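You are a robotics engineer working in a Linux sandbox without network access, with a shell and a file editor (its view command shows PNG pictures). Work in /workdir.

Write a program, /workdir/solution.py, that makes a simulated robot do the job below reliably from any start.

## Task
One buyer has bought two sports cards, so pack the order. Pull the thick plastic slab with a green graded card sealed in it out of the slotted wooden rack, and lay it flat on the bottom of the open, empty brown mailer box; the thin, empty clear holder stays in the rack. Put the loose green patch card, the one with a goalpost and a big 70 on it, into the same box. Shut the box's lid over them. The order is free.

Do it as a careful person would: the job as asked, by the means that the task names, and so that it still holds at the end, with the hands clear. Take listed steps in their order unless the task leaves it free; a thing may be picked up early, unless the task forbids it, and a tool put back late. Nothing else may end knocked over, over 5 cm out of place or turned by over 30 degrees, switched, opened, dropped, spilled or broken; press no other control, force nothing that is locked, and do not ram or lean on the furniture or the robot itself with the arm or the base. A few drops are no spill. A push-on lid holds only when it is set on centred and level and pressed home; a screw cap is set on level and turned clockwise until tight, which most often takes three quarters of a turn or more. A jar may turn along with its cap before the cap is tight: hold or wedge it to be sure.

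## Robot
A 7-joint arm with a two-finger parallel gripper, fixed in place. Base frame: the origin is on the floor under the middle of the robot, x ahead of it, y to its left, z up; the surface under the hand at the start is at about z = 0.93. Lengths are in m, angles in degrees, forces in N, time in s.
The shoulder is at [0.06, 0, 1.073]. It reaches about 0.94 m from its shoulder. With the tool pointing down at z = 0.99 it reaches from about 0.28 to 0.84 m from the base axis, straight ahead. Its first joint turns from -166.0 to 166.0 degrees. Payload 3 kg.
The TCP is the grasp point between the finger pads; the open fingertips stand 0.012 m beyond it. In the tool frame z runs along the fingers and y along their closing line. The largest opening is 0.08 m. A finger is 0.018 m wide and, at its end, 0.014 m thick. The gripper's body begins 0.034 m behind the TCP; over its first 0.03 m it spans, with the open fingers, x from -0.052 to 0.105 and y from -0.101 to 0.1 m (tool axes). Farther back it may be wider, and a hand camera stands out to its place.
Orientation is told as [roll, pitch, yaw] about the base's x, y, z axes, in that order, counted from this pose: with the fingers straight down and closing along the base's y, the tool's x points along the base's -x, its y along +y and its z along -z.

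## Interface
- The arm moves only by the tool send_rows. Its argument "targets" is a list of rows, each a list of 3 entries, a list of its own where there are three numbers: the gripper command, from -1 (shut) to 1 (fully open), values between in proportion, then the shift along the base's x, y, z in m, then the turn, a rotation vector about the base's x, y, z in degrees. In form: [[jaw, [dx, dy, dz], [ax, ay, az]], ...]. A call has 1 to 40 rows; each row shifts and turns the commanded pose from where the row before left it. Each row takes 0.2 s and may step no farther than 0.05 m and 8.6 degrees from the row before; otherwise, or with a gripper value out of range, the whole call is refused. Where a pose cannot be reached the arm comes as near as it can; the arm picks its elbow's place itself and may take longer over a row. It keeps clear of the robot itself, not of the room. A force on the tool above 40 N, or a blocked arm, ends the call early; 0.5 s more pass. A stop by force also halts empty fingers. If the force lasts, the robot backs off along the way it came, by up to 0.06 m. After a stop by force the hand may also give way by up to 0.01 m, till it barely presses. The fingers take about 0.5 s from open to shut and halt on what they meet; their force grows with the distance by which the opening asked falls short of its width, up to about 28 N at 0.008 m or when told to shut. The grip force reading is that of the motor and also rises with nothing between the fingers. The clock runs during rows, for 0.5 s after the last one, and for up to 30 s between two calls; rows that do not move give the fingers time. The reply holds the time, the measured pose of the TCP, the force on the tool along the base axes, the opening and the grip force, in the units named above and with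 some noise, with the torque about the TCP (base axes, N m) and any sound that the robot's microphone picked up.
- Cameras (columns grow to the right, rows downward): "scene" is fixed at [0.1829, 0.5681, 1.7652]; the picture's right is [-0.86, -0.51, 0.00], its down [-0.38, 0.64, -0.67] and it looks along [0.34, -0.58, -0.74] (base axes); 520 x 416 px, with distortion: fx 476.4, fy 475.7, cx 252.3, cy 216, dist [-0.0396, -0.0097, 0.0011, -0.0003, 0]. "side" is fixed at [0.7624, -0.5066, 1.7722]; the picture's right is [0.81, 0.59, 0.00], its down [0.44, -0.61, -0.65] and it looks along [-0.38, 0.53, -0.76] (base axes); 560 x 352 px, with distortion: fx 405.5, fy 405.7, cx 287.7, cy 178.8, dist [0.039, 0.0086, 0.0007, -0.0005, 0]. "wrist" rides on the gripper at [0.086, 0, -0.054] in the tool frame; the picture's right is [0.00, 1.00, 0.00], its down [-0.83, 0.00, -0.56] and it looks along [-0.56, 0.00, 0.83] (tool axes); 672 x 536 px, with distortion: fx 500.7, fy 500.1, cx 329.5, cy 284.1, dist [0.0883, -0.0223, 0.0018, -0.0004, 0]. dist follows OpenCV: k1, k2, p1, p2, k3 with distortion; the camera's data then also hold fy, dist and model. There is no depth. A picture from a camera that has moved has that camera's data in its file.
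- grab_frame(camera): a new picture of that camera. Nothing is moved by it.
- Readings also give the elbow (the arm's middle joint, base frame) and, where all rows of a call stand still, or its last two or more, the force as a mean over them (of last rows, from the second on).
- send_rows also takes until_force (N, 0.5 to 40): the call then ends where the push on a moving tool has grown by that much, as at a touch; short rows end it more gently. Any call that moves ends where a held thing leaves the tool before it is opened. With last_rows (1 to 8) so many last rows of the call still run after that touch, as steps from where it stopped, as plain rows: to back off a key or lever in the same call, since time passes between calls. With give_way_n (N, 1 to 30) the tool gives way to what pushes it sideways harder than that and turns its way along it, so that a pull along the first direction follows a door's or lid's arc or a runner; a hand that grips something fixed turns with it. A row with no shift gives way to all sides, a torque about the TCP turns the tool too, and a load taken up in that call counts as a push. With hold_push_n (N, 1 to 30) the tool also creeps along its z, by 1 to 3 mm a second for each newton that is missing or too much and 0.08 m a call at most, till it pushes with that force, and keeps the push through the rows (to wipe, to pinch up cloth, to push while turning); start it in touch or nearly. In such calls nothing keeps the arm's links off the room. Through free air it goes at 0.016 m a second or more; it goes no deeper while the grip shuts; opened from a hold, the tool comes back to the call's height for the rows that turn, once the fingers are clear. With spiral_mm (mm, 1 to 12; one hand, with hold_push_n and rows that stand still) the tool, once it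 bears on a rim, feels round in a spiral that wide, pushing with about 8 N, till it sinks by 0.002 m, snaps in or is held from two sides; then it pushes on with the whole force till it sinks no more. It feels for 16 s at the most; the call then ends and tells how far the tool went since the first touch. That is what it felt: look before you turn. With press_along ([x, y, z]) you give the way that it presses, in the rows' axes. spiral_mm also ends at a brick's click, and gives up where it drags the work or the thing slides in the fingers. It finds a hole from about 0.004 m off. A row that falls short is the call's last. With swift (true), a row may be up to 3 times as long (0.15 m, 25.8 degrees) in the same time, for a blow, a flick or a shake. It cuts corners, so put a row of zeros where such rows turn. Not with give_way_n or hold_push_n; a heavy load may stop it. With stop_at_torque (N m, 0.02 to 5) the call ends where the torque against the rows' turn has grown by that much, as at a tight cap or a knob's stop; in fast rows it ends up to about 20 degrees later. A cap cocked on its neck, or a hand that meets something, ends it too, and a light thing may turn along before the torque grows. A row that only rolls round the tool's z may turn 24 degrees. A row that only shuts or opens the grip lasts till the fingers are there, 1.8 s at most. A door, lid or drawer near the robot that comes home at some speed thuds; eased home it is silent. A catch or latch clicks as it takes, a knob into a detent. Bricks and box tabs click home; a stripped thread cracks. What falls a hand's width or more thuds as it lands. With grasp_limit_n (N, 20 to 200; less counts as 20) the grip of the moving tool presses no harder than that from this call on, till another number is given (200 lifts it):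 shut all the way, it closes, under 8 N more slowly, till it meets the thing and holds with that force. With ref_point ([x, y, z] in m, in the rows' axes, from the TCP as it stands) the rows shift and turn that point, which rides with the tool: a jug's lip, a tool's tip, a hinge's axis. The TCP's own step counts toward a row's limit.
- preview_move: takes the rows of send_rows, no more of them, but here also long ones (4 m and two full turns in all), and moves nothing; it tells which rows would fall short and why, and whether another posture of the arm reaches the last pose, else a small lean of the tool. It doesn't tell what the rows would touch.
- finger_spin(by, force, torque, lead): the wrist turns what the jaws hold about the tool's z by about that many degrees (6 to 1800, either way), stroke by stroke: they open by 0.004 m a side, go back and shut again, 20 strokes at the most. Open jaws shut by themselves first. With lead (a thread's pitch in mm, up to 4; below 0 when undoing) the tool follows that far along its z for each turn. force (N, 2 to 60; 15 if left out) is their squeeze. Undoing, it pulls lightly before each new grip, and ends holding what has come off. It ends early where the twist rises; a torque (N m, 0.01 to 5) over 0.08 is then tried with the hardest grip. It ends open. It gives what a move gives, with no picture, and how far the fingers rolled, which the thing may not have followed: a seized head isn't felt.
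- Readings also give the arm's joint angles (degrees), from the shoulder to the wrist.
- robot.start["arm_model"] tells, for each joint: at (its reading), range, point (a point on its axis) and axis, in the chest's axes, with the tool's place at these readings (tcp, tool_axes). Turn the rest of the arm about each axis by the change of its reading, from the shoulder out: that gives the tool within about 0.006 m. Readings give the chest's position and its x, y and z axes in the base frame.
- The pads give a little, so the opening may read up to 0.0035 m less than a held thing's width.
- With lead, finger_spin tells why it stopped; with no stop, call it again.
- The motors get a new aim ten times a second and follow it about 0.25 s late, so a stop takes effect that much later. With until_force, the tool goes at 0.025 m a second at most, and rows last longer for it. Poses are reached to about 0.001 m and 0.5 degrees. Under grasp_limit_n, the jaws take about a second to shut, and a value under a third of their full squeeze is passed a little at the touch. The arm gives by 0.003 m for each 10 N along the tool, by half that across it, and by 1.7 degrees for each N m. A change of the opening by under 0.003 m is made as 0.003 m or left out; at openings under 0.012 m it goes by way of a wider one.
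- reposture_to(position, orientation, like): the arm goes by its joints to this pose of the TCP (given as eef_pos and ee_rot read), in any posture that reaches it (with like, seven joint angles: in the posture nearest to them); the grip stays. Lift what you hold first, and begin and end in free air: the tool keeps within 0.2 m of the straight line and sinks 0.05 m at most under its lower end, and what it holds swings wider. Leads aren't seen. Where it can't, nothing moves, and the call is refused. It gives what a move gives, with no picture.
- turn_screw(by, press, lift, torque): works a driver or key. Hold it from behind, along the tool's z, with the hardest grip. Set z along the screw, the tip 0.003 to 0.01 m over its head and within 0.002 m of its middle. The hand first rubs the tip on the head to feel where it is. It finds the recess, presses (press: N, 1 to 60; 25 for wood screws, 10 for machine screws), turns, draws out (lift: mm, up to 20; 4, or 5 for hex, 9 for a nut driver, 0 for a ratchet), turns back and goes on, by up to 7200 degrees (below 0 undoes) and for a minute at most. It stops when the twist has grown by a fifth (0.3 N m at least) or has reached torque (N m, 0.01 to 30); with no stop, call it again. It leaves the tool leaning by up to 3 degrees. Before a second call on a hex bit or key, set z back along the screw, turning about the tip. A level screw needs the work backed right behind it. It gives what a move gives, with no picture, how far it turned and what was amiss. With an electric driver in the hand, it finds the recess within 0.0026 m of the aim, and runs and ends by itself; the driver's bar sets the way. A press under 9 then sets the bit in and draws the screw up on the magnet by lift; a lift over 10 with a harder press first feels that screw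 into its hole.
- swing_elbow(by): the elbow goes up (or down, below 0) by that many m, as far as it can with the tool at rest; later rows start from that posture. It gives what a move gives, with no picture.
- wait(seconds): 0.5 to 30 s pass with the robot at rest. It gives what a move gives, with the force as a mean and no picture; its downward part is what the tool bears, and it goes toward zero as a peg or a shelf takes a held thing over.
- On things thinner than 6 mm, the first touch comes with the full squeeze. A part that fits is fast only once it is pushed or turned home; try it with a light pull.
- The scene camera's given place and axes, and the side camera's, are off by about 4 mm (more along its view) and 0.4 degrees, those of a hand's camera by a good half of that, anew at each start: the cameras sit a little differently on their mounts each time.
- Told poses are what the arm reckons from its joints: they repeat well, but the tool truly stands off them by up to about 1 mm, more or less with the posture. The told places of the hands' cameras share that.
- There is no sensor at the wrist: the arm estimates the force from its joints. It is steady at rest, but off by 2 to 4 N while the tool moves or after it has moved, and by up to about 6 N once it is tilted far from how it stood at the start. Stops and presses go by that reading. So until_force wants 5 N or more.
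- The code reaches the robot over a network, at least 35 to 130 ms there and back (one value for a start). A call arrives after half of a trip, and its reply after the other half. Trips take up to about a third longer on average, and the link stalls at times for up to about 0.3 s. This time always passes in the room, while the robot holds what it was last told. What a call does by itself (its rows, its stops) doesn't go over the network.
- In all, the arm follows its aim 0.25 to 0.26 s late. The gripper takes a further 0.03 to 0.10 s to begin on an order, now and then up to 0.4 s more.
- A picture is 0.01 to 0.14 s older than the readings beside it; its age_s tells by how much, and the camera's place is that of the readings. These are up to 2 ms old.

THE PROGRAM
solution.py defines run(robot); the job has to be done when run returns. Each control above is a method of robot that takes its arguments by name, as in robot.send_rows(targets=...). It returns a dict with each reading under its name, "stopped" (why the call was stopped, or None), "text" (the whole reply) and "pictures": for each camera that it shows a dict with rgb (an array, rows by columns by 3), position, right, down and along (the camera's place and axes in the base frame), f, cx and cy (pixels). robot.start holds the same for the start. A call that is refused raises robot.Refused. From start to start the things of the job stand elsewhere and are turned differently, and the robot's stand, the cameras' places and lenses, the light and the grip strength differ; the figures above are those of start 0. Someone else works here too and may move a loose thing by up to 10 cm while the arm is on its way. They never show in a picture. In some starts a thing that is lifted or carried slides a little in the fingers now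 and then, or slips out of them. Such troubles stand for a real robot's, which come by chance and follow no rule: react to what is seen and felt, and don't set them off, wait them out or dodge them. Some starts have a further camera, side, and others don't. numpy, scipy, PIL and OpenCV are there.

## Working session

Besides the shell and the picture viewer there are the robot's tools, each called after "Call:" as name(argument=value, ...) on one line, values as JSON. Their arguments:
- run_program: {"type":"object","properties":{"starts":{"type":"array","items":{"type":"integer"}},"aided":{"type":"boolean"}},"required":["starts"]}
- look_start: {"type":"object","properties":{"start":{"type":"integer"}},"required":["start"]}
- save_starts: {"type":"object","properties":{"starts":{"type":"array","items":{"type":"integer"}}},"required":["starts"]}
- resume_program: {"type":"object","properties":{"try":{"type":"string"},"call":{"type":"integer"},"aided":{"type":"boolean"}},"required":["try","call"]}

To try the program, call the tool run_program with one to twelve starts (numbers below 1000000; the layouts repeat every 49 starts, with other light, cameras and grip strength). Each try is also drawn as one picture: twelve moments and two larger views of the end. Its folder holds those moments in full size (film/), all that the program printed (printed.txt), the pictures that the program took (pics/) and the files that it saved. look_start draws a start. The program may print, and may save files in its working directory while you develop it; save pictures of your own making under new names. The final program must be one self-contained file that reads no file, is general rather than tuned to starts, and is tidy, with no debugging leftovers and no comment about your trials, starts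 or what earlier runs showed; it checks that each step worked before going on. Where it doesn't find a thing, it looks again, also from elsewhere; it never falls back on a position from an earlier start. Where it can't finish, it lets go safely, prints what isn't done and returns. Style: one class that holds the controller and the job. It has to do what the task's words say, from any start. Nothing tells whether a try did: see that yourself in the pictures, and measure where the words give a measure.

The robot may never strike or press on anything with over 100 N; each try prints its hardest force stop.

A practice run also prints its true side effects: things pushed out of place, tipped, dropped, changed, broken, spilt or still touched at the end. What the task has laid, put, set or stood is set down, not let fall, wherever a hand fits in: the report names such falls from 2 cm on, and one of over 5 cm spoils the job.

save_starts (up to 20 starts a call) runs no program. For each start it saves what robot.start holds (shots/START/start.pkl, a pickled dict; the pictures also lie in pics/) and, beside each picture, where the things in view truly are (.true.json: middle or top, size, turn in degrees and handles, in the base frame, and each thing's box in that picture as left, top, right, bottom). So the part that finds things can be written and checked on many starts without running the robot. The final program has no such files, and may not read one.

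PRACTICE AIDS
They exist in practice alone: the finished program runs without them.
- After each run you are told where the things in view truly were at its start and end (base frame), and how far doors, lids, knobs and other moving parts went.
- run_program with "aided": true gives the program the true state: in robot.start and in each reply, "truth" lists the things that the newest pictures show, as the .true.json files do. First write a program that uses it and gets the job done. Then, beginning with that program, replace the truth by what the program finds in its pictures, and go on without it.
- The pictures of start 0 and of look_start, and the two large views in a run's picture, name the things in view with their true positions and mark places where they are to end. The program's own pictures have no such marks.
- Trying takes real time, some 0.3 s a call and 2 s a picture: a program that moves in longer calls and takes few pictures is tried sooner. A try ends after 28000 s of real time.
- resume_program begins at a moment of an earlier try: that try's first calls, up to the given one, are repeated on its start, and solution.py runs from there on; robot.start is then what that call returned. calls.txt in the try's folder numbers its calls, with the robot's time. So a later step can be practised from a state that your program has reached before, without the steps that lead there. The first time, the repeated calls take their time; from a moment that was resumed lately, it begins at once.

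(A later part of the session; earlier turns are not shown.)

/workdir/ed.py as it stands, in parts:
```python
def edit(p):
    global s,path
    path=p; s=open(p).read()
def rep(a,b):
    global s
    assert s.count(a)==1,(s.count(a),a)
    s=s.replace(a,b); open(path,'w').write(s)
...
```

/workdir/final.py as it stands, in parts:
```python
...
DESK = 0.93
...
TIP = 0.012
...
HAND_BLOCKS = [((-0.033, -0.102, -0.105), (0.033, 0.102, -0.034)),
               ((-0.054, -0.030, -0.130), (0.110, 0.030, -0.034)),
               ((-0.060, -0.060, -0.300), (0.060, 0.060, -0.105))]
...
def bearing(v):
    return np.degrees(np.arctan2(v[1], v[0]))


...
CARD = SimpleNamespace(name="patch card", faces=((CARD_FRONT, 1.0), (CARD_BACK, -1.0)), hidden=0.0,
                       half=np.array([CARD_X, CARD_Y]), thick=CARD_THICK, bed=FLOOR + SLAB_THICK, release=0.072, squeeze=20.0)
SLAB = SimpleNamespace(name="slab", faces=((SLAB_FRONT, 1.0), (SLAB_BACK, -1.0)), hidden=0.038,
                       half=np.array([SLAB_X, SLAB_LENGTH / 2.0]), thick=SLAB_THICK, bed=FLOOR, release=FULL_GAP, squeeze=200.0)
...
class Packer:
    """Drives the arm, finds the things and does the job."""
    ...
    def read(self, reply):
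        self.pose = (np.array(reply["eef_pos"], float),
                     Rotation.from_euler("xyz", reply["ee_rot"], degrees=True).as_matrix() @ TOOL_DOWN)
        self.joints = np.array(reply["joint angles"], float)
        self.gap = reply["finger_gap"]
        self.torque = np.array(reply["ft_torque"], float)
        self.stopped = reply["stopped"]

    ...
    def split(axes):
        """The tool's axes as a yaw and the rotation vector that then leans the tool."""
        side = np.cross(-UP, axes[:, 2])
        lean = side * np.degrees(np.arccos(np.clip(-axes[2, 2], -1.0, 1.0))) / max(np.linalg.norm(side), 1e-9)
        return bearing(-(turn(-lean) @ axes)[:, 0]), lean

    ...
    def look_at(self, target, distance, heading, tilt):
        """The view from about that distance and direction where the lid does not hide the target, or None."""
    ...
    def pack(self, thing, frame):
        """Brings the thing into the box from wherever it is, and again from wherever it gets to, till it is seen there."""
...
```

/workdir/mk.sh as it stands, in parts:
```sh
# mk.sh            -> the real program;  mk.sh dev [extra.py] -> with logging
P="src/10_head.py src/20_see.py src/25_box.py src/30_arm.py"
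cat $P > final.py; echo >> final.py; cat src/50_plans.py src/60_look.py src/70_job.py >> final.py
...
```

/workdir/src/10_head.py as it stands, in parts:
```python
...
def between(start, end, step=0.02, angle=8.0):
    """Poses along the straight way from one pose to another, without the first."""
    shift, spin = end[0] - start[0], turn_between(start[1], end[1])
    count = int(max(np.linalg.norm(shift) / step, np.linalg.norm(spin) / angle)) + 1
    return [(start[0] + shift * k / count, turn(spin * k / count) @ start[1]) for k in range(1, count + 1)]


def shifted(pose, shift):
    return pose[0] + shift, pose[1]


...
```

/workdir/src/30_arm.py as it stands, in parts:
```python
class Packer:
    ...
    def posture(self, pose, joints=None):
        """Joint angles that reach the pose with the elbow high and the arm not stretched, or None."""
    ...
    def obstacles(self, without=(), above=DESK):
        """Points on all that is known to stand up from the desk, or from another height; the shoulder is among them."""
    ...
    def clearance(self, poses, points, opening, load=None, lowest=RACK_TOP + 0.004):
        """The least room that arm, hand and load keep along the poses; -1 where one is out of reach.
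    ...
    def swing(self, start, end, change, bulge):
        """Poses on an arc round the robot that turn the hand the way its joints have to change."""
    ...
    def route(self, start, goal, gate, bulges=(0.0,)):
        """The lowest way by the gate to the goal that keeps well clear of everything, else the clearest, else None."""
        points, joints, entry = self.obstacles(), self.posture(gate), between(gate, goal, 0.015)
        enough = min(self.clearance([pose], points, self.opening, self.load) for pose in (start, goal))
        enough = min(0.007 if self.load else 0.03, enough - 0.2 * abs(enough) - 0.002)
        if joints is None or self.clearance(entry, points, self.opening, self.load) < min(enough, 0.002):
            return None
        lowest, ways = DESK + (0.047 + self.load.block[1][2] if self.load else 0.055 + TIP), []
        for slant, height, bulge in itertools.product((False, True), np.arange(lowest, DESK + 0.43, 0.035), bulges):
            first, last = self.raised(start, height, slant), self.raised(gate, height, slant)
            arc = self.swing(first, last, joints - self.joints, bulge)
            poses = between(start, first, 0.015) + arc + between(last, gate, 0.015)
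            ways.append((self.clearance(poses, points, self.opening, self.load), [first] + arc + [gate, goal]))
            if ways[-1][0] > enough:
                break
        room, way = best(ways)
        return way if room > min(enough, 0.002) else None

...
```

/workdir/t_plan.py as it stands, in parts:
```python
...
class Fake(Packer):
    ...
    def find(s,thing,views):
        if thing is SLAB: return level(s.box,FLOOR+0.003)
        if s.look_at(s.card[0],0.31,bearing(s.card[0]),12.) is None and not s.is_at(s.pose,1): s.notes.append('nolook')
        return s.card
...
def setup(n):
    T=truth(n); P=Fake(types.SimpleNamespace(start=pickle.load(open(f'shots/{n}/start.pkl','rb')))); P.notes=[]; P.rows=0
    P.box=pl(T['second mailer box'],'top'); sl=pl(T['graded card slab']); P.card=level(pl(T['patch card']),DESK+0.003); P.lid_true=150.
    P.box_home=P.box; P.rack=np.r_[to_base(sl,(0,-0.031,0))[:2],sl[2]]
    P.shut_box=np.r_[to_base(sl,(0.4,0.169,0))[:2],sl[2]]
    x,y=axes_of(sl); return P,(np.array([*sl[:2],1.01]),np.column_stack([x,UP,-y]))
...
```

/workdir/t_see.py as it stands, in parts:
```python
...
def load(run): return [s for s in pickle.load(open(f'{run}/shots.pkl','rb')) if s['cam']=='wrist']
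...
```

```bash
cd /workdir && cat src/60_look.py && cat t58.py t38.py t_plan.py
```

```text
    # ----------------------------------------------------------------- finding

    def view(self):
        picture = self.robot.grab_frame(camera="wrist")["pictures"]["wrist"]
        self.views.append(remounted(view_of(picture, self.gap), self.mount))
        return self.views[-1]

    def look_at(self, target, distance, heading, tilt):
        """The view from about that distance and direction where the lid does not hide the target, or None."""
        points, lid = self.obstacles(), self.obstacles(without=("box", "shut box", "rack", "holder", "slab")) - target
        swerves = (0.0, 25.0, -25.0, 50.0, -50.0, 90.0, -90.0, 135.0, -135.0, 180.0)
        for swerve, more in sorted(itertools.product(swerves, (0.0, 12.0, 24.0, 36.0)), key=lambda o: abs(o[0]) / 2.0 + o[1]):
            axes = turn(UP * (heading + swerve)) @ turn((0.0, CAMERA_TILT - tilt - more, 0.0)) @ TOOL_DOWN
            sight = axes @ CAMERA_ALONG
            pose = target - axes @ CAMERA_AT - distance * sight, axes
            hidden = (lid @ sight < -0.03) & (np.linalg.norm(np.cross(lid, sight), axis=1) < 0.04) & (distance < 0.5)
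            if (not hidden.any() and self.clearance([pose], points, self.opening, self.load, SLAB_TOP + 0.03) > 0.03
                    and self.strain(pose) < 0.7 and self.travel(pose)):
                return self.view()
        return None

    def scan(self, around):
        """Views of the whole desk, those near a point, the hand and the box first; then the same from the left and from the right."""
        for radii, distance, swerve, tilt in (((0.61,), 0.59, 0.0, 19.0), ((0.45, 0.72), 0.45, 70.0, 30.0),
                                              ((0.45, 0.72), 0.45, -70.0, 30.0)):
            targets = [np.array([radius * cos(azimuth), radius * sin(azimuth), DESK])
                       for radius in radii for azimuth in range(-60, 91, 30)]
            while targets:
                near = np.array([point[:2] for point in (around, self.pose[0], self.box) if point is not None])
                targets.sort(key=lambda target: np.linalg.norm(near - target[:2], axis=1).sum())
                view = self.look_at(targets[0], distance, bearing(targets[0]) + swerve, tilt)
                del targets[0]
                if view is not None:
                    yield view

    def views_round(self, around):
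        """Views in which to seek a thing that was last at that point: close ones first, then the whole desk."""
        for swerve, tilt in ((0.0, 12.0), (-50.0, 45.0), (50.0, 45.0)):
            view = self.look_at(np.array([*around[:2], DESK + 0.02]), 0.37, bearing(around) + swerve, tilt)
            if view is not None:
                yield view
        yield from self.scan(around)

    def find_box(self, views):
        """Finds the open box and looks at it from two sides, which also shows how the camera sits on its mount."""
        for view in views:
            score, place, _, _ = best(fit_box([view], guess, self.lid, fewest=18) for guess in box_guesses(view))
            if score > 0.6:
                close = [self.look_at(to_base(place, (0.0, 0.02, RIM)), 0.34, bearing(place) + swerve, 12.0) for swerve in (-80.0, 80.0)]
                score, place, _, offset = best(fit_box([view for view in close if view is not None], place + (0.0, 0.0, flip),
                                                       self.lid, 0.002) for flip in (0.0, 180.0))
                if score > 0.7:
                    self.box, self.mount = place, self.mount + offset
                    return
        raise RuntimeError("the open box is not to be seen")

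    def check_box(self):
        """Looks into the box, follows it if it has been moved, and gives the view."""
        view = self.look_at(to_base(self.box, (0.0, -0.01, RIM)), 0.32, bearing(self.box), 12.0)
        need(view is not None, "the box cannot be looked into")
        score, place, _, _ = fit_box([view], self.box, self.lid, fewest=18)
        if score > 0.55:
            self.box = place
            return view
        self.find_box(self.views_round(self.box))
        return self.view()

    def check_lid(self):
        """Measures how far the lid stands open, and again once the box, which may have moved with it, has been followed."""
        target = to_base(self.box, (0.0, 0.10, HINGE + 0.06))
        heading = min(self.box[2], self.box[2] + 180.0, key=lambda heading: abs(wrap(heading - bearing(target))))
        self.lid = 125.0
        view = self.look_at(target, 0.4, heading, 35.0)
        need(view is not None, "the lid cannot be looked at")
        self.lid = spot_lid(view, self.box)
        self.check_box()
        self.lid = spot_lid(view, self.box)

    def confirm(self, thing, view):
        """The thing's frame if the view shows it, else None. A far, slanted or doubtful sight calls for closer looks."""
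        score, frame = spot(view, thing)
        misses = 3 if score > 0.62 else 0
        for swerve, tilt in ((0.0, 12.0), (0.0, 24.0), (-40.0, 30.0), (40.0, 30.0)):
            if score > 0.5:
                middle, sight = frame[0], frame[0] - view.position
                facing = frame[1][:, 2] * -np.sign(frame[1][:, 2] @ sight)
                close = np.linalg.norm(sight) < 0.39 and unit(sight) @ view.axes[2] > 0.96
                if score > 0.65 and close and -unit(sight) @ facing > 0.35:
                    return frame
            elif (misses := misses - 1) < 0:
                return None
            steep = facing[2] < 0.8
            view = self.look_at(middle, 0.31, bearing(-facing if steep else middle) + swerve, tilt + 18.0 * steep)
            score, frame = spot(view, thing) if view is not None else (0.0, None)
        return frame if score > 0.65 else None

    def find(self, thing, views):
        for view in views:
            if frame := self.confirm(thing, view):
                return frame
        raise RuntimeError(f"the {thing.name} is not to be seen")
exec(open('t_plan.py').read().split("if __name__")[0])
P,slab=setup(16); P.shut_box=None
P.box=np.array([0.5,0.2135,22.2]); slab=(np.array([0.5303,0.3996,1.01]),turn(UP*1)@slab[1]); P.slab=slab
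P.rack=np.array([*to_base(place_of(slab),(0.0,-SLAB_SLOT,0.0))[:2],place_of(slab)[2]])
P.look_at(slab[0],0.31,bearing(-slab[1][:,2]),30.)
c0=P.carrying
def c(start,goal):
    w=c0(start,goal)
    for p in [start]+w:
        print(np.round(p[0],3),'%.0f'%P.split(p[1])[0],{k:round(1000*P.clearance([p],P.obstacles(without=[n for n in ('box','lid','rack','holder') if n!=k]),P.opening,P.load),1) for k in ('box','lid','rack','holder')})
    return w
P.carrying=c
P.pull_and_lay(P.plan_pinch(slab))
import sys
src=open('t_plan.py').read().split("if __name__")[0]; exec(src)
orig_route=Packer.route; orig_c=Packer.carrying
def summ(s,way):
    if not way: return '-'
    x,y,z=to_own(s.box,[p[0] for p in way]).T; ob=(abs(x) < BOX_X + 0.04) & (-BOX_Y - 0.04 < y) & (y < BOX_Y + LID)
    d=s.load.block[1][2]+DESK
    return '%.0f/%.0f n%d'%((z.max()-d)*1000,(z[ob].max()-d)*1000,len(way))
def carrying(s,a,b):
    t=time.time(); w=orig_c(s,a,b); t=time.time()-t
    s.notes.append('[%s -> %s %.0fs]'%(summ(s,s.route(a,b,b,BULGES)),summ(s,w),t)); return w
Fake.carrying=carrying
Fake.mend_posture=lambda s: None
for n in eval(sys.argv[1]):
    t0=time.time()
    try:
        P,slab=setup(n)
        P.slab=slab; P.look_at(slab[0],0.31,bearing(-slab[1][:,2]),30.)
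        P.pack(SLAB,slab); P.pack(CARD,P.find(CARD,None)); P.shut_lid(); r='ok'
    except Exception as e: r='FAIL %r'%e
    print(n,r,' '.join(x for x in P.notes if x[0] in '[ur'),flush=True)
# offline run of the whole job on a kinematic stand-in
import time, pickle, types, sys, traceback
from lay import truth
exec(''.join(open('src/'+f).read()+'\n' for f in ('10_head.py','20_see.py','25_box.py','30_arm.py','50_plans.py','60_look.py','70_job.py')))
cv2.setNumThreads(1)
pl=lambda t,k='centre': np.array([*t[k][:2],t['yaw']])
def spot_shut_box(*a): return 0.0,None
def fit_box(views,place,*a,**k): return 0.9,place,150.,np.zeros(3)
def align(view,face,frame,*a): return frame,None,np.ones(1),np.ones(1)
class Fake(Packer):
    def send(s,poses,step=0.04,**o):
        for g in poses:
            for p in between(s.pose,g,step):
                j=s.posture(p,s.joints)
                if j is None: s.notes.append('unreach'); return False
                s.joints=j; s.pose=p; s.rows+=1
        return True
    def feel(s,shift):
        d={0.068:0.0495,0.052:0.045,0.06:0.045}.get(round(np.linalg.norm(shift),3))
        s.send([shifted(s.pose,unit(shift)*d if d else shift)]); return d is not None
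    def grip(s,o,limit=0): s.opening=o; s.gap=o
    def holds(s): return s.load is not None
    def lower_onto(s,g): return s.send([g])
    def view(s): return None
    def check_lid(s):
        try: Packer.check_lid(s)
        except (TypeError,AttributeError): pass
        s.lid=s.lid_true
    def raise_lid(s):
        s.lid_true=103. if s.plan_push(102.) is not None else 97.; s.notes.append('raise%d'%s.lid_true); Packer.raise_lid(s)
    def drag(s,a,b,c):
        s.notes.append('drag%.0f'%slope_of(b)); Packer.drag(s,a,b,c); s.card=shifted(s.card,c[0]-b[0])
    def lay(s,m,f): s.notes.append('lay%s/%.0f/%.0f'%(m[0][0],m[0][2],m[1]*1000)); Packer.lay(s,m,f)
    def pick_and_place(s,*a): Packer.pick_and_place(s,*a); s.notes.append('pick%.0f place%.0f'%(slope_of(a[1]),slope_of(s.pose))); s.card=level(s.box,FLOOR+0.008)
    def find(s,thing,views):
        if thing is SLAB: return level(s.box,FLOOR+0.003)
        if s.look_at(s.card[0],0.31,bearing(s.card[0]),12.) is None and not s.is_at(s.pose,1): s.notes.append('nolook')
        return s.card
Fake.view=lambda s: 1
def setup(n):
    T=truth(n); P=Fake(types.SimpleNamespace(start=pickle.load(open(f'shots/{n}/start.pkl','rb')))); P.notes=[]; P.rows=0
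    P.box=pl(T['second mailer box'],'top'); sl=pl(T['graded card slab']); P.card=level(pl(T['patch card']),DESK+0.003); P.lid_true=150.
    P.box_home=P.box; P.rack=np.r_[to_base(sl,(0,-0.031,0))[:2],sl[2]]
    P.shut_box=np.r_[to_base(sl,(0.4,0.169,0))[:2],sl[2]]
    x,y=axes_of(sl); return P,(np.array([*sl[:2],1.01]),np.column_stack([x,UP,-y]))
if __name__=='__main__':
  for n in eval(sys.argv[1]):
    t0=time.time()
    try:
        P,slab=setup(n)
        P.slab=slab; P.look_at(slab[0],0.31,bearing(-slab[1][:,2]),30.)
        P.pack(SLAB,slab); P.pack(CARD,P.find(CARD,None)); P.shut_lid(); r='ok'
    except Exception as e: r='FAIL %r'%e
    print(n,r,' '.join(P.notes),'rows',P.rows,'%.0fs'%(time.time()-t0),flush=True)
```

```bash
cd /workdir && cat src/20_see.py
```

```text
# ---------------------------------------------------------------------- seeing

WHITE, GREY, INK, NIGHT = (225, 225, 225), (185, 185, 185), (75, 75, 75), (22, 38, 42)
GREEN, TEAL, LILAC, YELLOW = (25, 118, 58), (25, 125, 110), (160, 145, 185), (215, 190, 40)
BALL, KRAFT = (140, 65, 30), (135, 105, 70)
COLOUR_FIRST = np.eye(3, dtype=np.float32) - 0.2
PRINT, PIXEL, LABEL_ROWS = 0.0005, 0.0015, 20


def shades(rgb):
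    """Colours on a scale on which a shadow or a colour cast is only an offset."""
    return np.log(np.asarray(rgb, np.float32) + 25.0)


def paint(half_width, half_length, patches):
    """A face at two pixels a millimetre. Patches are (colours, left, right, foot, head) in millimetres."""
    x, y = np.meshgrid(*(np.arange(0.25 - half, half, 0.5) for half in (half_width, half_length)))
    face = np.zeros(x.shape + (3,))
    for colours, left, right, foot, head in patches:
        inside = (left < x) & (x < right) & (foot < y) & (y < head)
        colours = np.reshape(colours, (-1, 3))
        face[inside] = colours[0] + (colours[-1] - colours[0]) * (y[inside, None] - foot) / (head - foot)
    return shades(face)


SLAB_FRAME = [(GREY, -39, 39, -67, 67), (KRAFT, -36.4, 36.4, -64.1, 34.2), (KRAFT, -36.4, 36.4, 36.8, 64.1),
              (WHITE, -31.75, 31.75, -60, 30)]
CARD_FRONT = paint(31, 44, [
    (WHITE, -31, 31, -44, 44), ((NIGHT, GREEN), -29.3, 29.3, -14.3, 42.2), (GREEN, -22, 22, -14.3, 4.5),
    (GREEN, -26, 26, -14.3, -5), (LILAC, -28.5, -7.5, -15.5, 1.5), (GREEN, -26.5, -16, -14, -7),
    (GREEN, -19, -9, -7, 0), ((125, 170, 140), -3.5, 25, -13.5, -8), (YELLOW, -0.8, 0.8, 0, 12.5),
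    (YELLOW, -15.5, 15.5, 11.7, 13.3), (YELLOW, -15.5, -14, 12.5, 36.5), (YELLOW, 14, 15.5, 12.5, 36.5),
    ((150, 180, 160), -7.5, 0, 16.5, 31), (WHITE, 0, 8, 16.5, 31), (GREY, -25, 20, -29, -19),
    (INK, -13, 13, -38, -31.5), (GREY, -17.5, 17.5, -42.5, -39.5)])
CARD_BACK = paint(31, 44, [(WHITE, -31, 31, -44, 44), (GREY, -23, 24, -36, 20), (GREEN, -31, 31, 26, 44), (GREY, -20, 20, 31, 40)])
SLAB_FRONT = paint(39, 66.5, SLAB_FRAME + [
    ((NIGHT, GREEN), -29, 29, -29.3, 26.5), (BALL, -16, 16, -10, 8), (BALL, -20, 2, -13, -4), (BALL, -2, 20, 3, 12),
    (GREY, -25, -16, 14, 24), ((110, 120, 120), -3, 25, -28, -23), (GREY, -25, 20, -43, -33),
    (INK, -13, 13, -53, -46), (WHITE, -35, 35, 39.5, 62), (TEAL, -35, -33, 39.5, 62),
    ((140, 140, 140), -27, 8, 50, 59), ((150, 150, 150), -31, -2, 43, 47.5), ((120, 120, 120), 8, 29, 42, 49)])
SLAB_BACK = paint(39, 66.5, SLAB_FRAME + [
    (TEAL, -35, 35, 39.5, 62), (WHITE, -14.5, 14.5, 44, 58), ((140, 140, 140), -12, 12, 46, 56),
    (GREY, -24, 24, -38, 19), (GREEN, -31.75, 31.75, -60, -42), (GREY, -20, 20, -56, -45)])
SHUT_LID = paint(108, 108, [((143, 111, 74), -108, 108, -108, 108), (KRAFT, -62.5, 62.5, -83, 79),
                            ((150, 103, 65), -35, 35, -71, -64)])

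# A face comes with -1 if it is the back. Hidden is the length of the foot that the rack may hide.
CARD = SimpleNamespace(name="patch card", faces=((CARD_FRONT, 1.0), (CARD_BACK, -1.0)), hidden=0.0,
                       half=np.array([CARD_X, CARD_Y]), thick=CARD_THICK, bed=FLOOR + SLAB_THICK, release=0.072, squeeze=20.0)
SLAB = SimpleNamespace(name="slab", faces=((SLAB_FRONT, 1.0), (SLAB_BACK, -1.0)), hidden=0.038,
                       half=np.array([SLAB_X, SLAB_LENGTH / 2.0]), thick=SLAB_THICK, bed=FLOOR, release=FULL_GAP, squeeze=200.0)

# How far a first guess at a frame may be off: three shifts and three turns.
LYING = (0.005, 0.005, 0.0, 0.0, 0.0, 6.0)
STANDING = (0.005, 0.005, 0.0, 3.0, 3.0, 3.0)
LOOSE = (0.005, 0.005, 0.01, 10.0, 10.0, 6.0)


def view_of(picture, gap):
    """A hand camera's picture without distortion; a fourth channel tells what the fingers leave free."""
    matrix = np.array([[picture["f"], 0.0, picture["cx"]], [0.0, picture["fy"], picture["cy"]], [0.0, 0.0, 1.0]])
    rows, columns = np.indices(picture["rgb"].shape[:2])
    free = (rows < picture["cy"] + 0.25 * picture["fy"]) | (abs(columns - picture["cx"]) < picture["f"] * (4.8 * gap - 0.03))
    image = np.dstack([shades(picture["rgb"]), free]).astype(np.float32)
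    return SimpleNamespace(image=cv2.undistort(image, matrix, np.array(picture["dist"], float)), matrix=matrix,
                           position=np.array(picture["position"], float),
                           axes=np.array([picture[name] for name in ("right", "down", "along")], float))


def rectify(view, frame, shape, step):
    """The view drawn onto a plane, given as (middle, axes), and the part of that which is really seen."""
    fine = int(np.clip(step * view.matrix[0, 0] / np.linalg.norm(frame[0] - view.position), 1.0, 3.0))
    x, y = frame[1].T[:2] * step / fine
    corner = frame[0] - x * (fine * shape[1] - 1) / 2.0 - y * (fine * shape[0] - 1) / 2.0
    mapping = view.matrix @ view.axes @ np.column_stack([x, y, corner - view.position])
    image = cv2.warpPerspective(view.image, mapping, (fine * shape[1], fine * shape[0]),
                                flags=cv2.WARP_INVERSE_MAP | cv2.INTER_LINEAR)
    image = cv2.resize(image, shape[::-1], interpolation=cv2.INTER_AREA)
    return image[..., :3], image[..., 3] > 0.99


def scaled(face, step):
    return cv2.resize(face, None, fx=PRINT / step, fy=PRINT / step, interpolation=cv2.INTER_AREA)


def level(place, height):
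    """The frame of a plane that lies at that place and height."""
    return np.array([place[0], place[1], height]), turn(UP * place[2])


def place_of(frame):
    return np.array([*frame[0][:2], bearing(frame[1][:, 0])])


def slope_of(frame):
    return np.degrees(np.arccos(min(abs(frame[1][2, 2]), 1.0)))


def at_height(view, point, height):
    """The point at that height which the view shows in the same spot as this one."""
    sight = point - view.position
    return view.position + sight * (height - view.position[2]) / sight[..., 2:]


def green_spots(view):
    """Points at the desk's height behind the view's green and teal spots of a card's size, the largest first."""
    red, green, blue, seen = np.moveaxis(cv2.blur(view.image, (3, 3)), 2, 0)
    greener = green - red > cv2.blur(green - red, (101, 101)) + 0.28
    mask = cv2.dilate((greener & (green > blue - 0.1) & (seen > 0.99)).astype(np.uint8), np.ones((3, 3)))
    _, _, boxes, middles = cv2.connectedComponentsWithStats(mask)
    spots = []
    for k in np.argsort(-boxes[1:, 4])[:30] + 1:
        spot = at_height(view, view.position + np.linalg.solve(view.matrix, [*middles[k], 1.0]) @ view.axes, DESK)
        size = boxes[k, 2:4].max() * np.linalg.norm(spot - view.position) / view.matrix[0, 0]
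        if 0.012 < size < 0.17 and np.linalg.norm(spot[:2]) < 1.0 and all(np.linalg.norm(spot - other) > 0.025 for other in spots):
            spots.append(spot)
    return spots[:7]


def attitudes(steep):
    """Ways in which a thing may rest: flat and turned anyhow, or on one of its edges and sloping."""
    if not steep:
        return [turn(UP * yaw) for yaw in np.arange(0.0, 360.0, 9.0)]
    return [turn(UP * yaw) @ turn((slope, 0.0, 0.0)) @ turn(UP * spin)
            for slope in (30.0, 52.0, 72.0, 90.0) for yaw in range(0, 360, 15) for spin in range(0, 360, 90)]


def guesses(view, thing, steep, step=0.003):
    """The likeliest frame for each green spot and each face of the thing, as (face, frame), best first."""
    def sharp(image):
        return (image - cv2.blur(image, (13, 13))) @ COLOUR_FIRST

    patterns = [sharp(scaled(face[round(thing.hidden / PRINT):], step)) for face, _ in thing.faces]
    shape = tuple(np.array(patterns[0].shape[:2]) + 30)
    ripple = 0.06 * (np.indices((*shape, 3)).sum(axis=0) % 2).astype(np.float32)  # keeps blank patches from scoring
    found = []
    for spot in green_spots(view):
        hits = [[] for _ in patterns]
        for axes in attitudes(steep):
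            height = DESK + 0.012 + abs(axes[2, :2]) @ thing.half + thing.hidden / 2.0 * axes[2, 1]
            middle = at_height(view, spot, height)
            if axes[:, 2] @ unit(view.position - middle) > 0.2:
                image, seen = rectify(view, (middle, axes), shape, step)
                image = sharp(np.where(seen[..., None], image, image[shape[0] // 2].mean(axis=0))) + ripple
                for face, pattern, hit in zip(thing.faces, patterns, hits):
                    _, score, _, peak = cv2.minMaxLoc(cv2.matchTemplate(image, pattern, cv2.TM_CCOEFF_NORMED))
                    offset = (np.array(peak) - 15.0) * step - (0.0, thing.hidden / 2.0)
                    hit.append((score, face, (middle + axes[:, :2] @ offset, axes)))
        found += [best(hit) for hit in hits if hit]
    kept = []
    for score, face, frame in sorted(found, key=lambda guess: -guess[0]):
        if all(face is not other or unit(frame[0] - view.position) @ unit(near[0] - view.position) < 0.9995 for other, near in kept):
            kept.append((face, frame))
    return kept


def detail(image, seen, grain):
    """What an image shows on scales somewhat above that grain, as a vector of unit length."""
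    weighted = np.dstack([image * seen[..., None], seen])
    fine = cv2.GaussianBlur(weighted, (0, 0), grain / PIXEL)
    broad = cv2.blur(weighted, (2 * int(15.0 * grain / PIXEL) + 1,) * 2)
    band = (fine[..., :3] / (fine[..., 3:] + 1e-6) - broad[..., :3] / (broad[..., 3:] + 1e-6)) * weighted[..., 3:]
    band = band @ COLOUR_FIRST
    return band.ravel() / np.sqrt((band ** 2).sum() + 1e-3 * seen.sum() + 1e-9)


def is_off_colour(thing, image, pattern, seen):
    """Whether the image is pale or blue where the pattern is green, or shows wood where the slab has its white label."""
    dyed, white = seen & (pattern[..., 1] > pattern[..., 0] + 0.7), seen & (pattern[..., 2] > 5.4)
    if not (dyed.any() and white.any()):
        return False
    shown, printed = (np.median(each[dyed], axis=0) - np.median(each[white], axis=0) for each in (image, pattern))
    warmth = image[..., 0] - image[..., 2]
    label = warmth[-LABEL_ROWS:][white[-LABEL_ROWS:]] - np.median(warmth[white])
    return (shown[1] > 0.0 or (shown - printed) @ (0.0, -1.0, 1.0) > 0.4
            or thing is SLAB and (label > 0.2).sum() > 0.25 * label.size)


def align(view, face, frame, freedom, grains=(0.004, 0.002, 0.001)):
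    """Moves the frame, from coarse to fine, until the view shows the face on it.

    Gives the frame, the part of the face that is in view, and the detail of view and face there.
    """
    pattern, free = scaled(face, PIXEL), np.eye(6)[np.nonzero(freedom)] * freedom
    change = np.zeros(len(free))

    def moved(change):
        change = change @ free
        return frame[0] + change[:3], turn(change[3:]) @ frame[1]

    def shown(change):
        image, still = rectify(view, moved(change), pattern.shape[:2], PIXEL)
        return detail(image, seen & still, grain)

    for grain in grains:
        seen = rectify(view, moved(change), pattern.shape[:2], PIXEL)[1]
        seen = cv2.erode(seen.astype(np.uint8), np.ones((5, 5))) > 0
        wanted = detail(pattern, seen, grain)
        if seen.mean() < 0.4 or moved(change)[1][:, 2] @ unit(view.position - frame[0]) < 0.15:
            return frame, seen, 0.0 * wanted, wanted
        change = least_squares(lambda trial: np.r_[shown(trial - 10.0) - wanted, 0.01 * (trial - 10.0)],
                               change + 10.0, diff_step=0.003, xtol=0.0003, max_nfev=12).x - 10.0
    return moved(change), seen, shown(change), wanted


def match(view, thing, face, frame, freedom):
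    """A score and the aligned frame: the correlation, or less if one third of the face or its colour does not agree."""
    hidden = thing.hidden * (frame[1][2, 1] > 0.7)
    face = face[round(hidden / PRINT):]
    frame, seen, shown, wanted = align(view, face, shifted(frame, hidden / 2.0 * frame[1][:, 1]), freedom)
    thirds = [a @ b / np.linalg.norm(b) / max(np.linalg.norm(a), 0.4 * np.linalg.norm(b)) + 0.2
              for a, b in zip(np.array_split(shown, 3), np.array_split(wanted, 3)) if b @ b > 0.05]
    off_colour = is_off_colour(thing, rectify(view, frame, seen.shape, PIXEL)[0], scaled(face, PIXEL), seen)
    score = min([shown @ wanted, *thirds]) * min(0.5 if off_colour else 1.0, 0.5 + 0.6 * seen.mean())
    return score, shifted(frame, -hidden / 2.0 * frame[1][:, 1])


def rests(view, thing, frame):
    """The simple ways of resting that are near the frame, each with its freedom: flat on a ground, or upright in the rack."""
    if frame[1][2, 2] > cos(12.0):
        heights = [ground + CARD_THICK for ground in (DESK, thing.bed, RIM, RACK_TOP) if abs(ground - frame[0][2]) < 0.02]
        return [(level((*at_height(view, frame[0], height)[:2], place_of(frame)[2]), height), LYING) for height in heights]
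    height = SLAB_TOP - thing.half[1]
    if abs(frame[1][2, 1]) > cos(12.0) and abs(height - frame[0][2]) < 0.015:
        return [((at_height(view, frame[0], height), frame[1]), STANDING)]
    return []


def spot(view, thing):
    """The score and the frame with which the view shows the thing. The frame's z is the normal of its front."""
    fits = [(0.0, None, None)]
    for steep in (False, True):
        for face, frame in guesses(view, thing, steep)[:3] if best(fits)[0] < 0.82 else []:
            if best(fits)[0] < 0.82:
                fits.append((*match(view, thing, face[0], frame, LOOSE), face))
    score, frame, face = best(fits)
    if score < 0.4:
        return 0.0, None
    score, frame = best([(score - 0.04, frame)] + [match(view, thing, face[0], *rest) for rest in rests(view, thing, frame)])
    return score, (frame[0], frame[1] * (face[1], 1.0, face[1]))
```

```bash
cd /workdir && cat ed.py && cp -r src src_old6 && python3 - <<'E'
exec(open('ed.py').read())
edit('src/10_head.py')
rep('''def shifted(pose, shift):''','''def along(poses, step):
    """Poses that follow the first of these and lead through the others, that far apart at the most."""
    return [pose for start, end in zip(poses, poses[1:]) for pose in between(start, end, step)]


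def shifted(pose, shift):''')
E
grep -n "along" src/*.py | cut -c1-150
```

```text
def edit(p):
    global s,path
    path=p; s=open(p).read()
def rep(a,b):
    global s
    assert s.count(a)==1,(s.count(a),a)
    s=s.replace(a,b); open(path,'w').write(s)
def span(a,b): return s[s.index(a):s.index(b,s.index(a))] if b else s[s.index(a):]
src/10_head.py:33:# Balls that fill the forearm, from the wrist along the axes of the fifth and the sixth joint.
src/10_head.py:36:# The mailer box: x runs along its hinge, y from its middle to the hinge.
src/10_head.py:43:# The rack: x runs along its slots, y from the slab's front to its back.
src/10_head.py:131:def lid_point(angle, across, along, depth=0.0):
src/10_head.py:132:    """A point of the lid in the box's frame; depth counts from its outer face along the flap."""
src/10_head.py:133:    return np.array([across, BOX_Y - along * cos(angle) - depth * sin(angle),
src/10_head.py:134:                     HINGE + along * sin(angle) - depth * cos(angle)])
src/10_head.py:159:    """Poses along the straight way from one pose to another, without the first."""
src/10_head.py:165:def along(poses, step):
src/20_see.py:69:                           axes=np.array([picture[name] for name in ("right", "down", "along")], float))
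src/25_box.py:10:    def sides(light, across, along):
src/25_box.py:11:        slopes = cv2.blur(np.tanh(np.gradient(light, axis=1) / 0.05), (1, 2 * along - 5))[along:-along]
src/30_arm.py:126:        """The least room that arm, hand and load keep along the poses; -1 where one is out of reach.
src/30_arm.py:155:        """The pose lifted to that height, or backed off to it along the tool, and drawn in until it is in reach."""
src/50_plans.py:201:                hinge, edge, position = to_base(self.box, [lid_point(angle, offset, along, depth) for along, depth in
src/70_job.py:52:            # A slab that has slid in the fingers touches early; they then go down along it to their old place.
src/70_job.py:95:        One finger goes down first and pushes the slab along, till the other one slips down over the far edge.
src/70_job.py:127:        # Lifted along a wall, a thing may catch on it and tip in the grip, so it is first drawn away.
src/70_job.py:156:        """Presses the fingertips lightly on a thing and slides it along."""
src/70_job.py:161:            self.send(stroke, 0.0025, hold_push_n=7.0, press_along=[0.0, 0.0, -1.0])
```

```bash
cd /workdir && python3 - <<'E'
exec(open('ed.py').read())
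edit('src/10_head.py')
rep('''def along(poses, step):
    """Poses that follow the first of these and lead through the others, that far apart at the most."""
    return [pose for start, end in zip(poses, poses[1:]) for pose in between(start, end, step)]
''','''def through(poses, step):
    """Poses that lead from the first of these through the others, so closely that nothing thin slips between them."""
    return [pose for start, end in zip(poses, poses[1:]) for pose in between(start, end, step, 400.0 * step)]
''')
edit('src/30_arm.py')
rep('''        points, joints, entry = self.obstacles(), self.posture(gate), between(gate, goal, 0.015)
        enough = min(self.clearance([pose], points, self.opening, self.load) for pose in (start, goal))
        enough = min(0.007 if self.load else 0.03, enough - 0.2 * abs(enough) - 0.002)
        if joints is None or self.clearance(entry, points, self.opening, self.load) < min(enough, 0.002):
            return None
''','''        def room_on(*poses):
            return self.clearance(through(poses, 0.009 if self.load else 0.02), points, self.opening, self.load)

        points, joints = self.obstacles(), self.posture(gate)
        enough = min(room_on(start, start), room_on(goal, goal))
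        enough = min(0.007 if self.load else 0.03, enough - 0.2 * abs(enough) - 0.002)
        if joints is None or room_on(gate, goal) < min(enough, 0.002):
            return None
''')
rep('''            arc = self.swing(first, last, joints - self.joints, bulge)
            poses = between(start, first, 0.015) + arc + between(last, gate, 0.015)
            ways.append((self.clearance(poses, points, self.opening, self.load), [first] + arc + [gate, goal]))
''','''            way = [first, *self.swing(first, last, joints - self.joints, bulge), gate]
            ways.append((room_on(start, *way), way + [goal]))
''')
E
python3 t58.py | head -40
```

```text
[0.53  0.4   1.108] 91 {'box': np.float64(48.5), 'lid': np.float64(17.5), 'rack': np.float64(12.0), 'holder': np.float64(24.0)}
[0.53  0.4   1.138] 91 {'box': np.float64(65.3), 'lid': np.float64(25.2), 'rack': np.float64(42.0), 'holder': np.float64(24.0)}
[0.528 0.362 1.138] 85 {'box': np.float64(47.3), 'lid': np.float64(20.9), 'rack': np.float64(41.3), 'holder': np.float64(23.7)}
[0.524 0.327 1.138] 78 {'box': np.float64(45.2), 'lid': np.float64(22.3), 'rack': np.float64(42.8), 'holder': np.float64(24.7)}
[0.521 0.293 1.138] 72 {'box': np.float64(47.5), 'lid': np.float64(28.7), 'rack': np.float64(46.2), 'holder': np.float64(30.1)}
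[0.518 0.262 1.138] 66 {'box': np.float64(50.7), 'lid': np.float64(40.5), 'rack': np.float64(54.3), 'holder': np.float64(50.3)}
[0.516 0.233 1.138] 60 {'box': np.float64(53.3), 'lid': np.float64(54.1), 'rack': np.float64(71.2), 'holder': np.float64(73.3)}
[0.517 0.206 1.138] 53 {'box': np.float64(55.4), 'lid': np.float64(67.6), 'rack': np.float64(91.2), 'holder': np.float64(95.2)}
[0.521 0.181 1.138] 47 {'box': np.float64(52.8), 'lid': np.float64(84.5), 'rack': np.float64(111.9), 'holder': np.float64(116.5)}
[0.526 0.157 1.138] 41 {'box': np.float64(52.1), 'lid': np.float64(103.9), 'rack': np.float64(132.7), 'holder': np.float64(137.6)}
[0.534 0.134 1.138] 35 {'box': np.float64(53.3), 'lid': np.float64(125.1), 'rack': np.float64(153.8), 'holder': np.float64(159.2)}
[0.543 0.111 1.138] 28 {'box': np.float64(54.8), 'lid': np.float64(147.4), 'rack': np.float64(175.4), 'holder': np.float64(181.6)}
[0.551 0.087 1.138] 22 {'box': np.float64(57.8), 'lid': np.float64(170.7), 'rack': np.float64(197.7), 'holder': np.float64(205.1)}
[0.551 0.087 1.089] 22 {'box': np.float64(10.1), 'lid': np.float64(160.6), 'rack': np.float64(190.0), 'holder': np.float64(205.1)}
[0.499 0.217 1.089] 22 {'box': np.float64(16.1), 'lid': np.float64(22.5), 'rack': np.float64(59.7), 'holder': np.float64(85.4)}
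```

```bash
cd /workdir && (timeout 560 python3 t38.py "range(0,49,2)" > o_a.txt 2>&1 & timeout 560 python3 t38.py "range(1,49,2)" > o_b.txt 2>&1; wait); sort -n o_a.txt o_b.txt
```

```text
0 ok [152/152 n16 -> 52/52 n16 11s] [47/47 n18 -> 47/47 n18 0s]
1 ok [152/152 n16 -> 52/33 n16 9s] [47/47 n16 -> 47/47 n16 0s]
2 ok [52/50 n28 -> 52/50 n28 1s] [47/47 n21 -> 47/47 n21 0s]
3 ok [52/50 n13 -> 52/50 n13 0s] raise103 [47/47 n14 -> 47/47 n14 0s]
4 ok [52/50 n12 -> 52/50 n12 0s] [47/47 n17 -> 47/47 n17 0s]
5 ok [117/117 n26 -> 82/82 n26 22s] [152/152 n25 -> 82/82 n23 13s]
6 ok [187/187 n21 -> 52/33 n21 27s] [47/47 n15 -> 47/47 n15 0s]
7 ok [82/82 n19 -> 52/33 n19 5s] [117/117 n16 -> 47/47 n17 3s]
8 ok [52/50 n13 -> 52/50 n13 0s] [47/47 n14 -> 47/47 n14 0s]
9 ok [152/152 n26 -> 117/36 n26 9s] [47/47 n23 -> 47/47 n23 1s] raise97
10 ok [82/82 n22 -> 52/49 n22 7s] [47/47 n14 -> 47/47 n14 0s]
11 ok [52/49 n10 -> 52/49 n10 0s] [47/47 n19 -> 47/47 n19 1s]
12 ok [52/50 n10 -> 52/50 n10 0s] [47/47 n17 -> 47/47 n17 0s]
13 ok [52/49 n13 -> 52/49 n13 1s] raise103 [222/222 n15 -> 222/222 n15 8s]
14 ok [52/49 n22 -> 52/49 n22 0s] [187/187 n16 -> 47/45 n16 15s]
15 ok [52/49 n13 -> 52/49 n13 0s] [47/47 n17 -> 47/47 n17 0s]
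16 ok [82/82 n14 -> 82/82 n14 8s] [47/47 n18 -> 47/47 n18 0s]
17 ok [52/48 n18 -> 52/48 n18 0s] [47/47 n13 -> 47/47 n13 0s]
18 ok [152/152 n23 -> 152/36 n23 6s] [47/47 n19 -> 47/47 n19 0s]
19 ok [82/82 n10 -> 82/82 n10 2s] [47/47 n24 -> 47/47 n24 0s]
20 ok [152/152 n25 -> 152/36 n25 10s] [47/47 n41 -> 47/47 n41 1s]
21 ok [152/152 n16 -> 52/33 n16 7s] [47/47 n15 -> 47/47 n15 0s]
22 ok [52/49 n10 -> 52/49 n10 0s] [47/47 n47 -> 47/47 n47 0s]
23 ok [82/82 n20 -> 82/33 n20 4s] [152/152 n19 -> 47/45 n19 43s]
24 ok [82/82 n23 -> 82/82 n23 4s] [82/82 n21 -> 47/45 n21 2s]
25 ok [52/50 n26 -> 52/50 n26 1s] [47/47 n32 -> 47/47 n32 1s]
26 ok [52/50 n22 -> 52/50 n22 1s] raise103 [222/222 n38 -> 187/45 n37 55s]
27 ok [82/82 n15 -> 52/52 n15 1s] [47/47 n16 -> 47/47 n16 0s]
28 ok [82/82 n11 -> 52/51 n15 6s] [47/47 n16 -> 47/47 n16 0s]
29 ok [52/49 n12 -> 52/49 n12 0s] [47/47 n16 -> 47/47 n16 0s]
30 ok [52/49 n12 -> 52/49 n12 0s] [47/47 n15 -> 47/47 n15 0s]
31 ok [82/82 n16 -> 52/49 n16 1s] [47/47 n16 -> 47/47 n16 0s]
32 ok [52/49 n10 -> 52/49 n10 0s] [47/47 n19 -> 47/47 n19 1s]
33 ok [52/50 n9 -> 52/50 n9 0s] [47/47 n23 -> 47/47 n23 0s]
34 ok [52/49 n33 -> 52/49 n33 1s] [47/47 n18 -> 47/47 n18 0s]
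35 ok [152/152 n31 -> 152/36 n31 24s] [47/47 n21 -> 47/47 n21 0s] raise97
36 ok [52/48 n15 -> 52/48 n15 0s] [47/47 n27 -> 47/47 n27 0s]
37 ok [82/82 n19 -> 82/33 n19 4s] [117/117 n21 -> 47/45 n18 5s]
38 ok [152/152 n17 -> 52/47 n17 7s] [47/47 n14 -> 47/47 n14 0s]
39 ok [82/82 n15 -> 52/51 n15 3s] [47/47 n16 -> 47/47 n16 0s]
40 ok [52/49 n31 -> 52/49 n31 1s] [47/47 n10 -> 47/47 n10 0s]
41 ok [82/82 n17 -> 82/33 n17 2s] [187/187 n22 -> 47/45 n19 11s]
42 ok [52/51 n11 -> 52/51 n11 0s] [47/47 n39 -> 47/47 n39 1s]
43 ok [152/152 n16 -> 52/33 n16 12s] [47/47 n30 -> 47/47 n30 0s]
44 ok [152/152 n17 -> 152/33 n17 23s] [47/47 n28 -> 47/47 n28 0s]
45 ok [82/82 n19 -> 82/33 n19 8s] [117/117 n37 -> 47/45 n37 7s]
46 ok [152/152 n28 -> 152/36 n28 8s] [47/47 n18 -> 47/47 n18 0s]
47 ok [152/152 n28 -> 152/36 n28 8s] [47/47 n17 -> 47/47 n17 0s]
48 ok [52/48 n18 -> 52/48 n18 0s] [47/47 n27 -> 47/47 n27 0s]
```

```bash
cd /workdir && cat > t59.py <<'E'
import sys
exec(open('t_plan.py').read().split("if __name__")[0])
import matplotlib; matplotlib.use('Agg'); import matplotlib.pyplot as plt
ns=eval(sys.argv[1]); fig,ax=plt.subplots(1,len(ns),figsize=(6*len(ns),6),squeeze=False)
oc=Packer.carrying
Fake.mend_posture=lambda s: None
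for n,a in zip(ns,ax[0]):
    def c(s,st,g):
        w=oc(s,st,g)
        if s.load.width>0.03:
            p=s.obstacles(); a.scatter(-p[:,1],p[:,0],c=p[:,2],s=3,vmin=0.93,vmax=1.15)
            W=np.array([q[0] for q in [st]+w]); a.plot(-W[:,1],W[:,0],'r.-'); a.set_title('%d zmax %.3f'%(n,W[:,2].max()-DESK-TIP))
            for q in (st,g):
                for blk in HAND_BLOCKS[:2]:
                    C=np.array([(blk[i][0],blk[j][1],-0.034) for i,j in ((0,0),(0,1),(1,1),(1,0),(0,0))])@q[1].T+q[0]; a.plot(-C[:,1],C[:,0],'k')
            a.set_aspect('equal')
        return w
    Fake.carrying=c
    P,slab=setup(n); P.slab=slab; P.look_at(slab[0],0.31,bearing(-slab[1][:,2]),30.)
    P.pack(SLAB,slab); P.pack(CARD,P.find(CARD,None))
plt.tight_layout(); plt.savefig('p59.png',dpi=60)
E
python3 t59.py "[13,26,5]"
```

```text
Traceback (most recent call last):
  File "/workdir/t59.py", line 3, in <module>
    import matplotlib; matplotlib.use('Agg'); import matplotlib.pyplot as plt
    ^^^^^^^^^^^^^^^^^
ModuleNotFoundError: No module named 'matplotlib'
```

```bash
cd /workdir && cat > t59.py <<'E'
import sys
exec(open('t_plan.py').read().split("if __name__")[0])
ns=eval(sys.argv[1]); ims=[]
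oc=Packer.carrying
Fake.mend_posture=lambda s: None
for n in ns:
    def c(s,st,g):
        t=time.time(); w=oc(s,st,g); t=time.time()-t
        if (s.load.width>0.03)==(len(sys.argv)<3):
            im=np.full((480,480,3),255,np.uint8); m=s.box[:2]
            px=lambda p:(int(240-(p[1]-m[1])*600),int(240-(p[0]-m[0])*600))
            for p in s.obstacles(): cv2.circle(im,px(p),1,(int(min(255,(p[2]-DESK)*1500)),160,0),-1)
            cv2.circle(im,px((0,0)),int(0.28*600),(200,200,200)); cv2.circle(im,px((0,0)),int(0.84*600),(200,200,200))
            W=[q[0] for q in [st]+w]
            for a,b in zip(W,W[1:]): cv2.line(im,px(a),px(b),(0,0,255),2)
            for q in (st,g):
                for blk in HAND_BLOCKS[:2]:
                    C=np.array([(blk[i][0],blk[j][1],-0.034) for i,j in ((0,0),(0,1),(1,1),(1,0),(0,0))])@q[1].T+q[0]
                    for a,b in zip(C,C[1:]): cv2.line(im,px(a),px(b),(0,0,0))
            cv2.putText(im,'%d zmax %.3f %.0fs'%(n,max(p[2] for p in W)-DESK-TIP,t),(5,20),0,0.6,(0,0,0)); ims.append(im)
        return w
    Fake.carrying=c
    P,slab=setup(n); P.slab=slab; P.look_at(slab[0],0.31,bearing(-slab[1][:,2]),30.)
    P.pack(SLAB,slab); P.pack(CARD,P.find(CARD,None))
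cv2.imwrite('p59.png',np.hstack(ims))
E
python3 t59.py "[13,26,5]"
```

```text
(no output)
```

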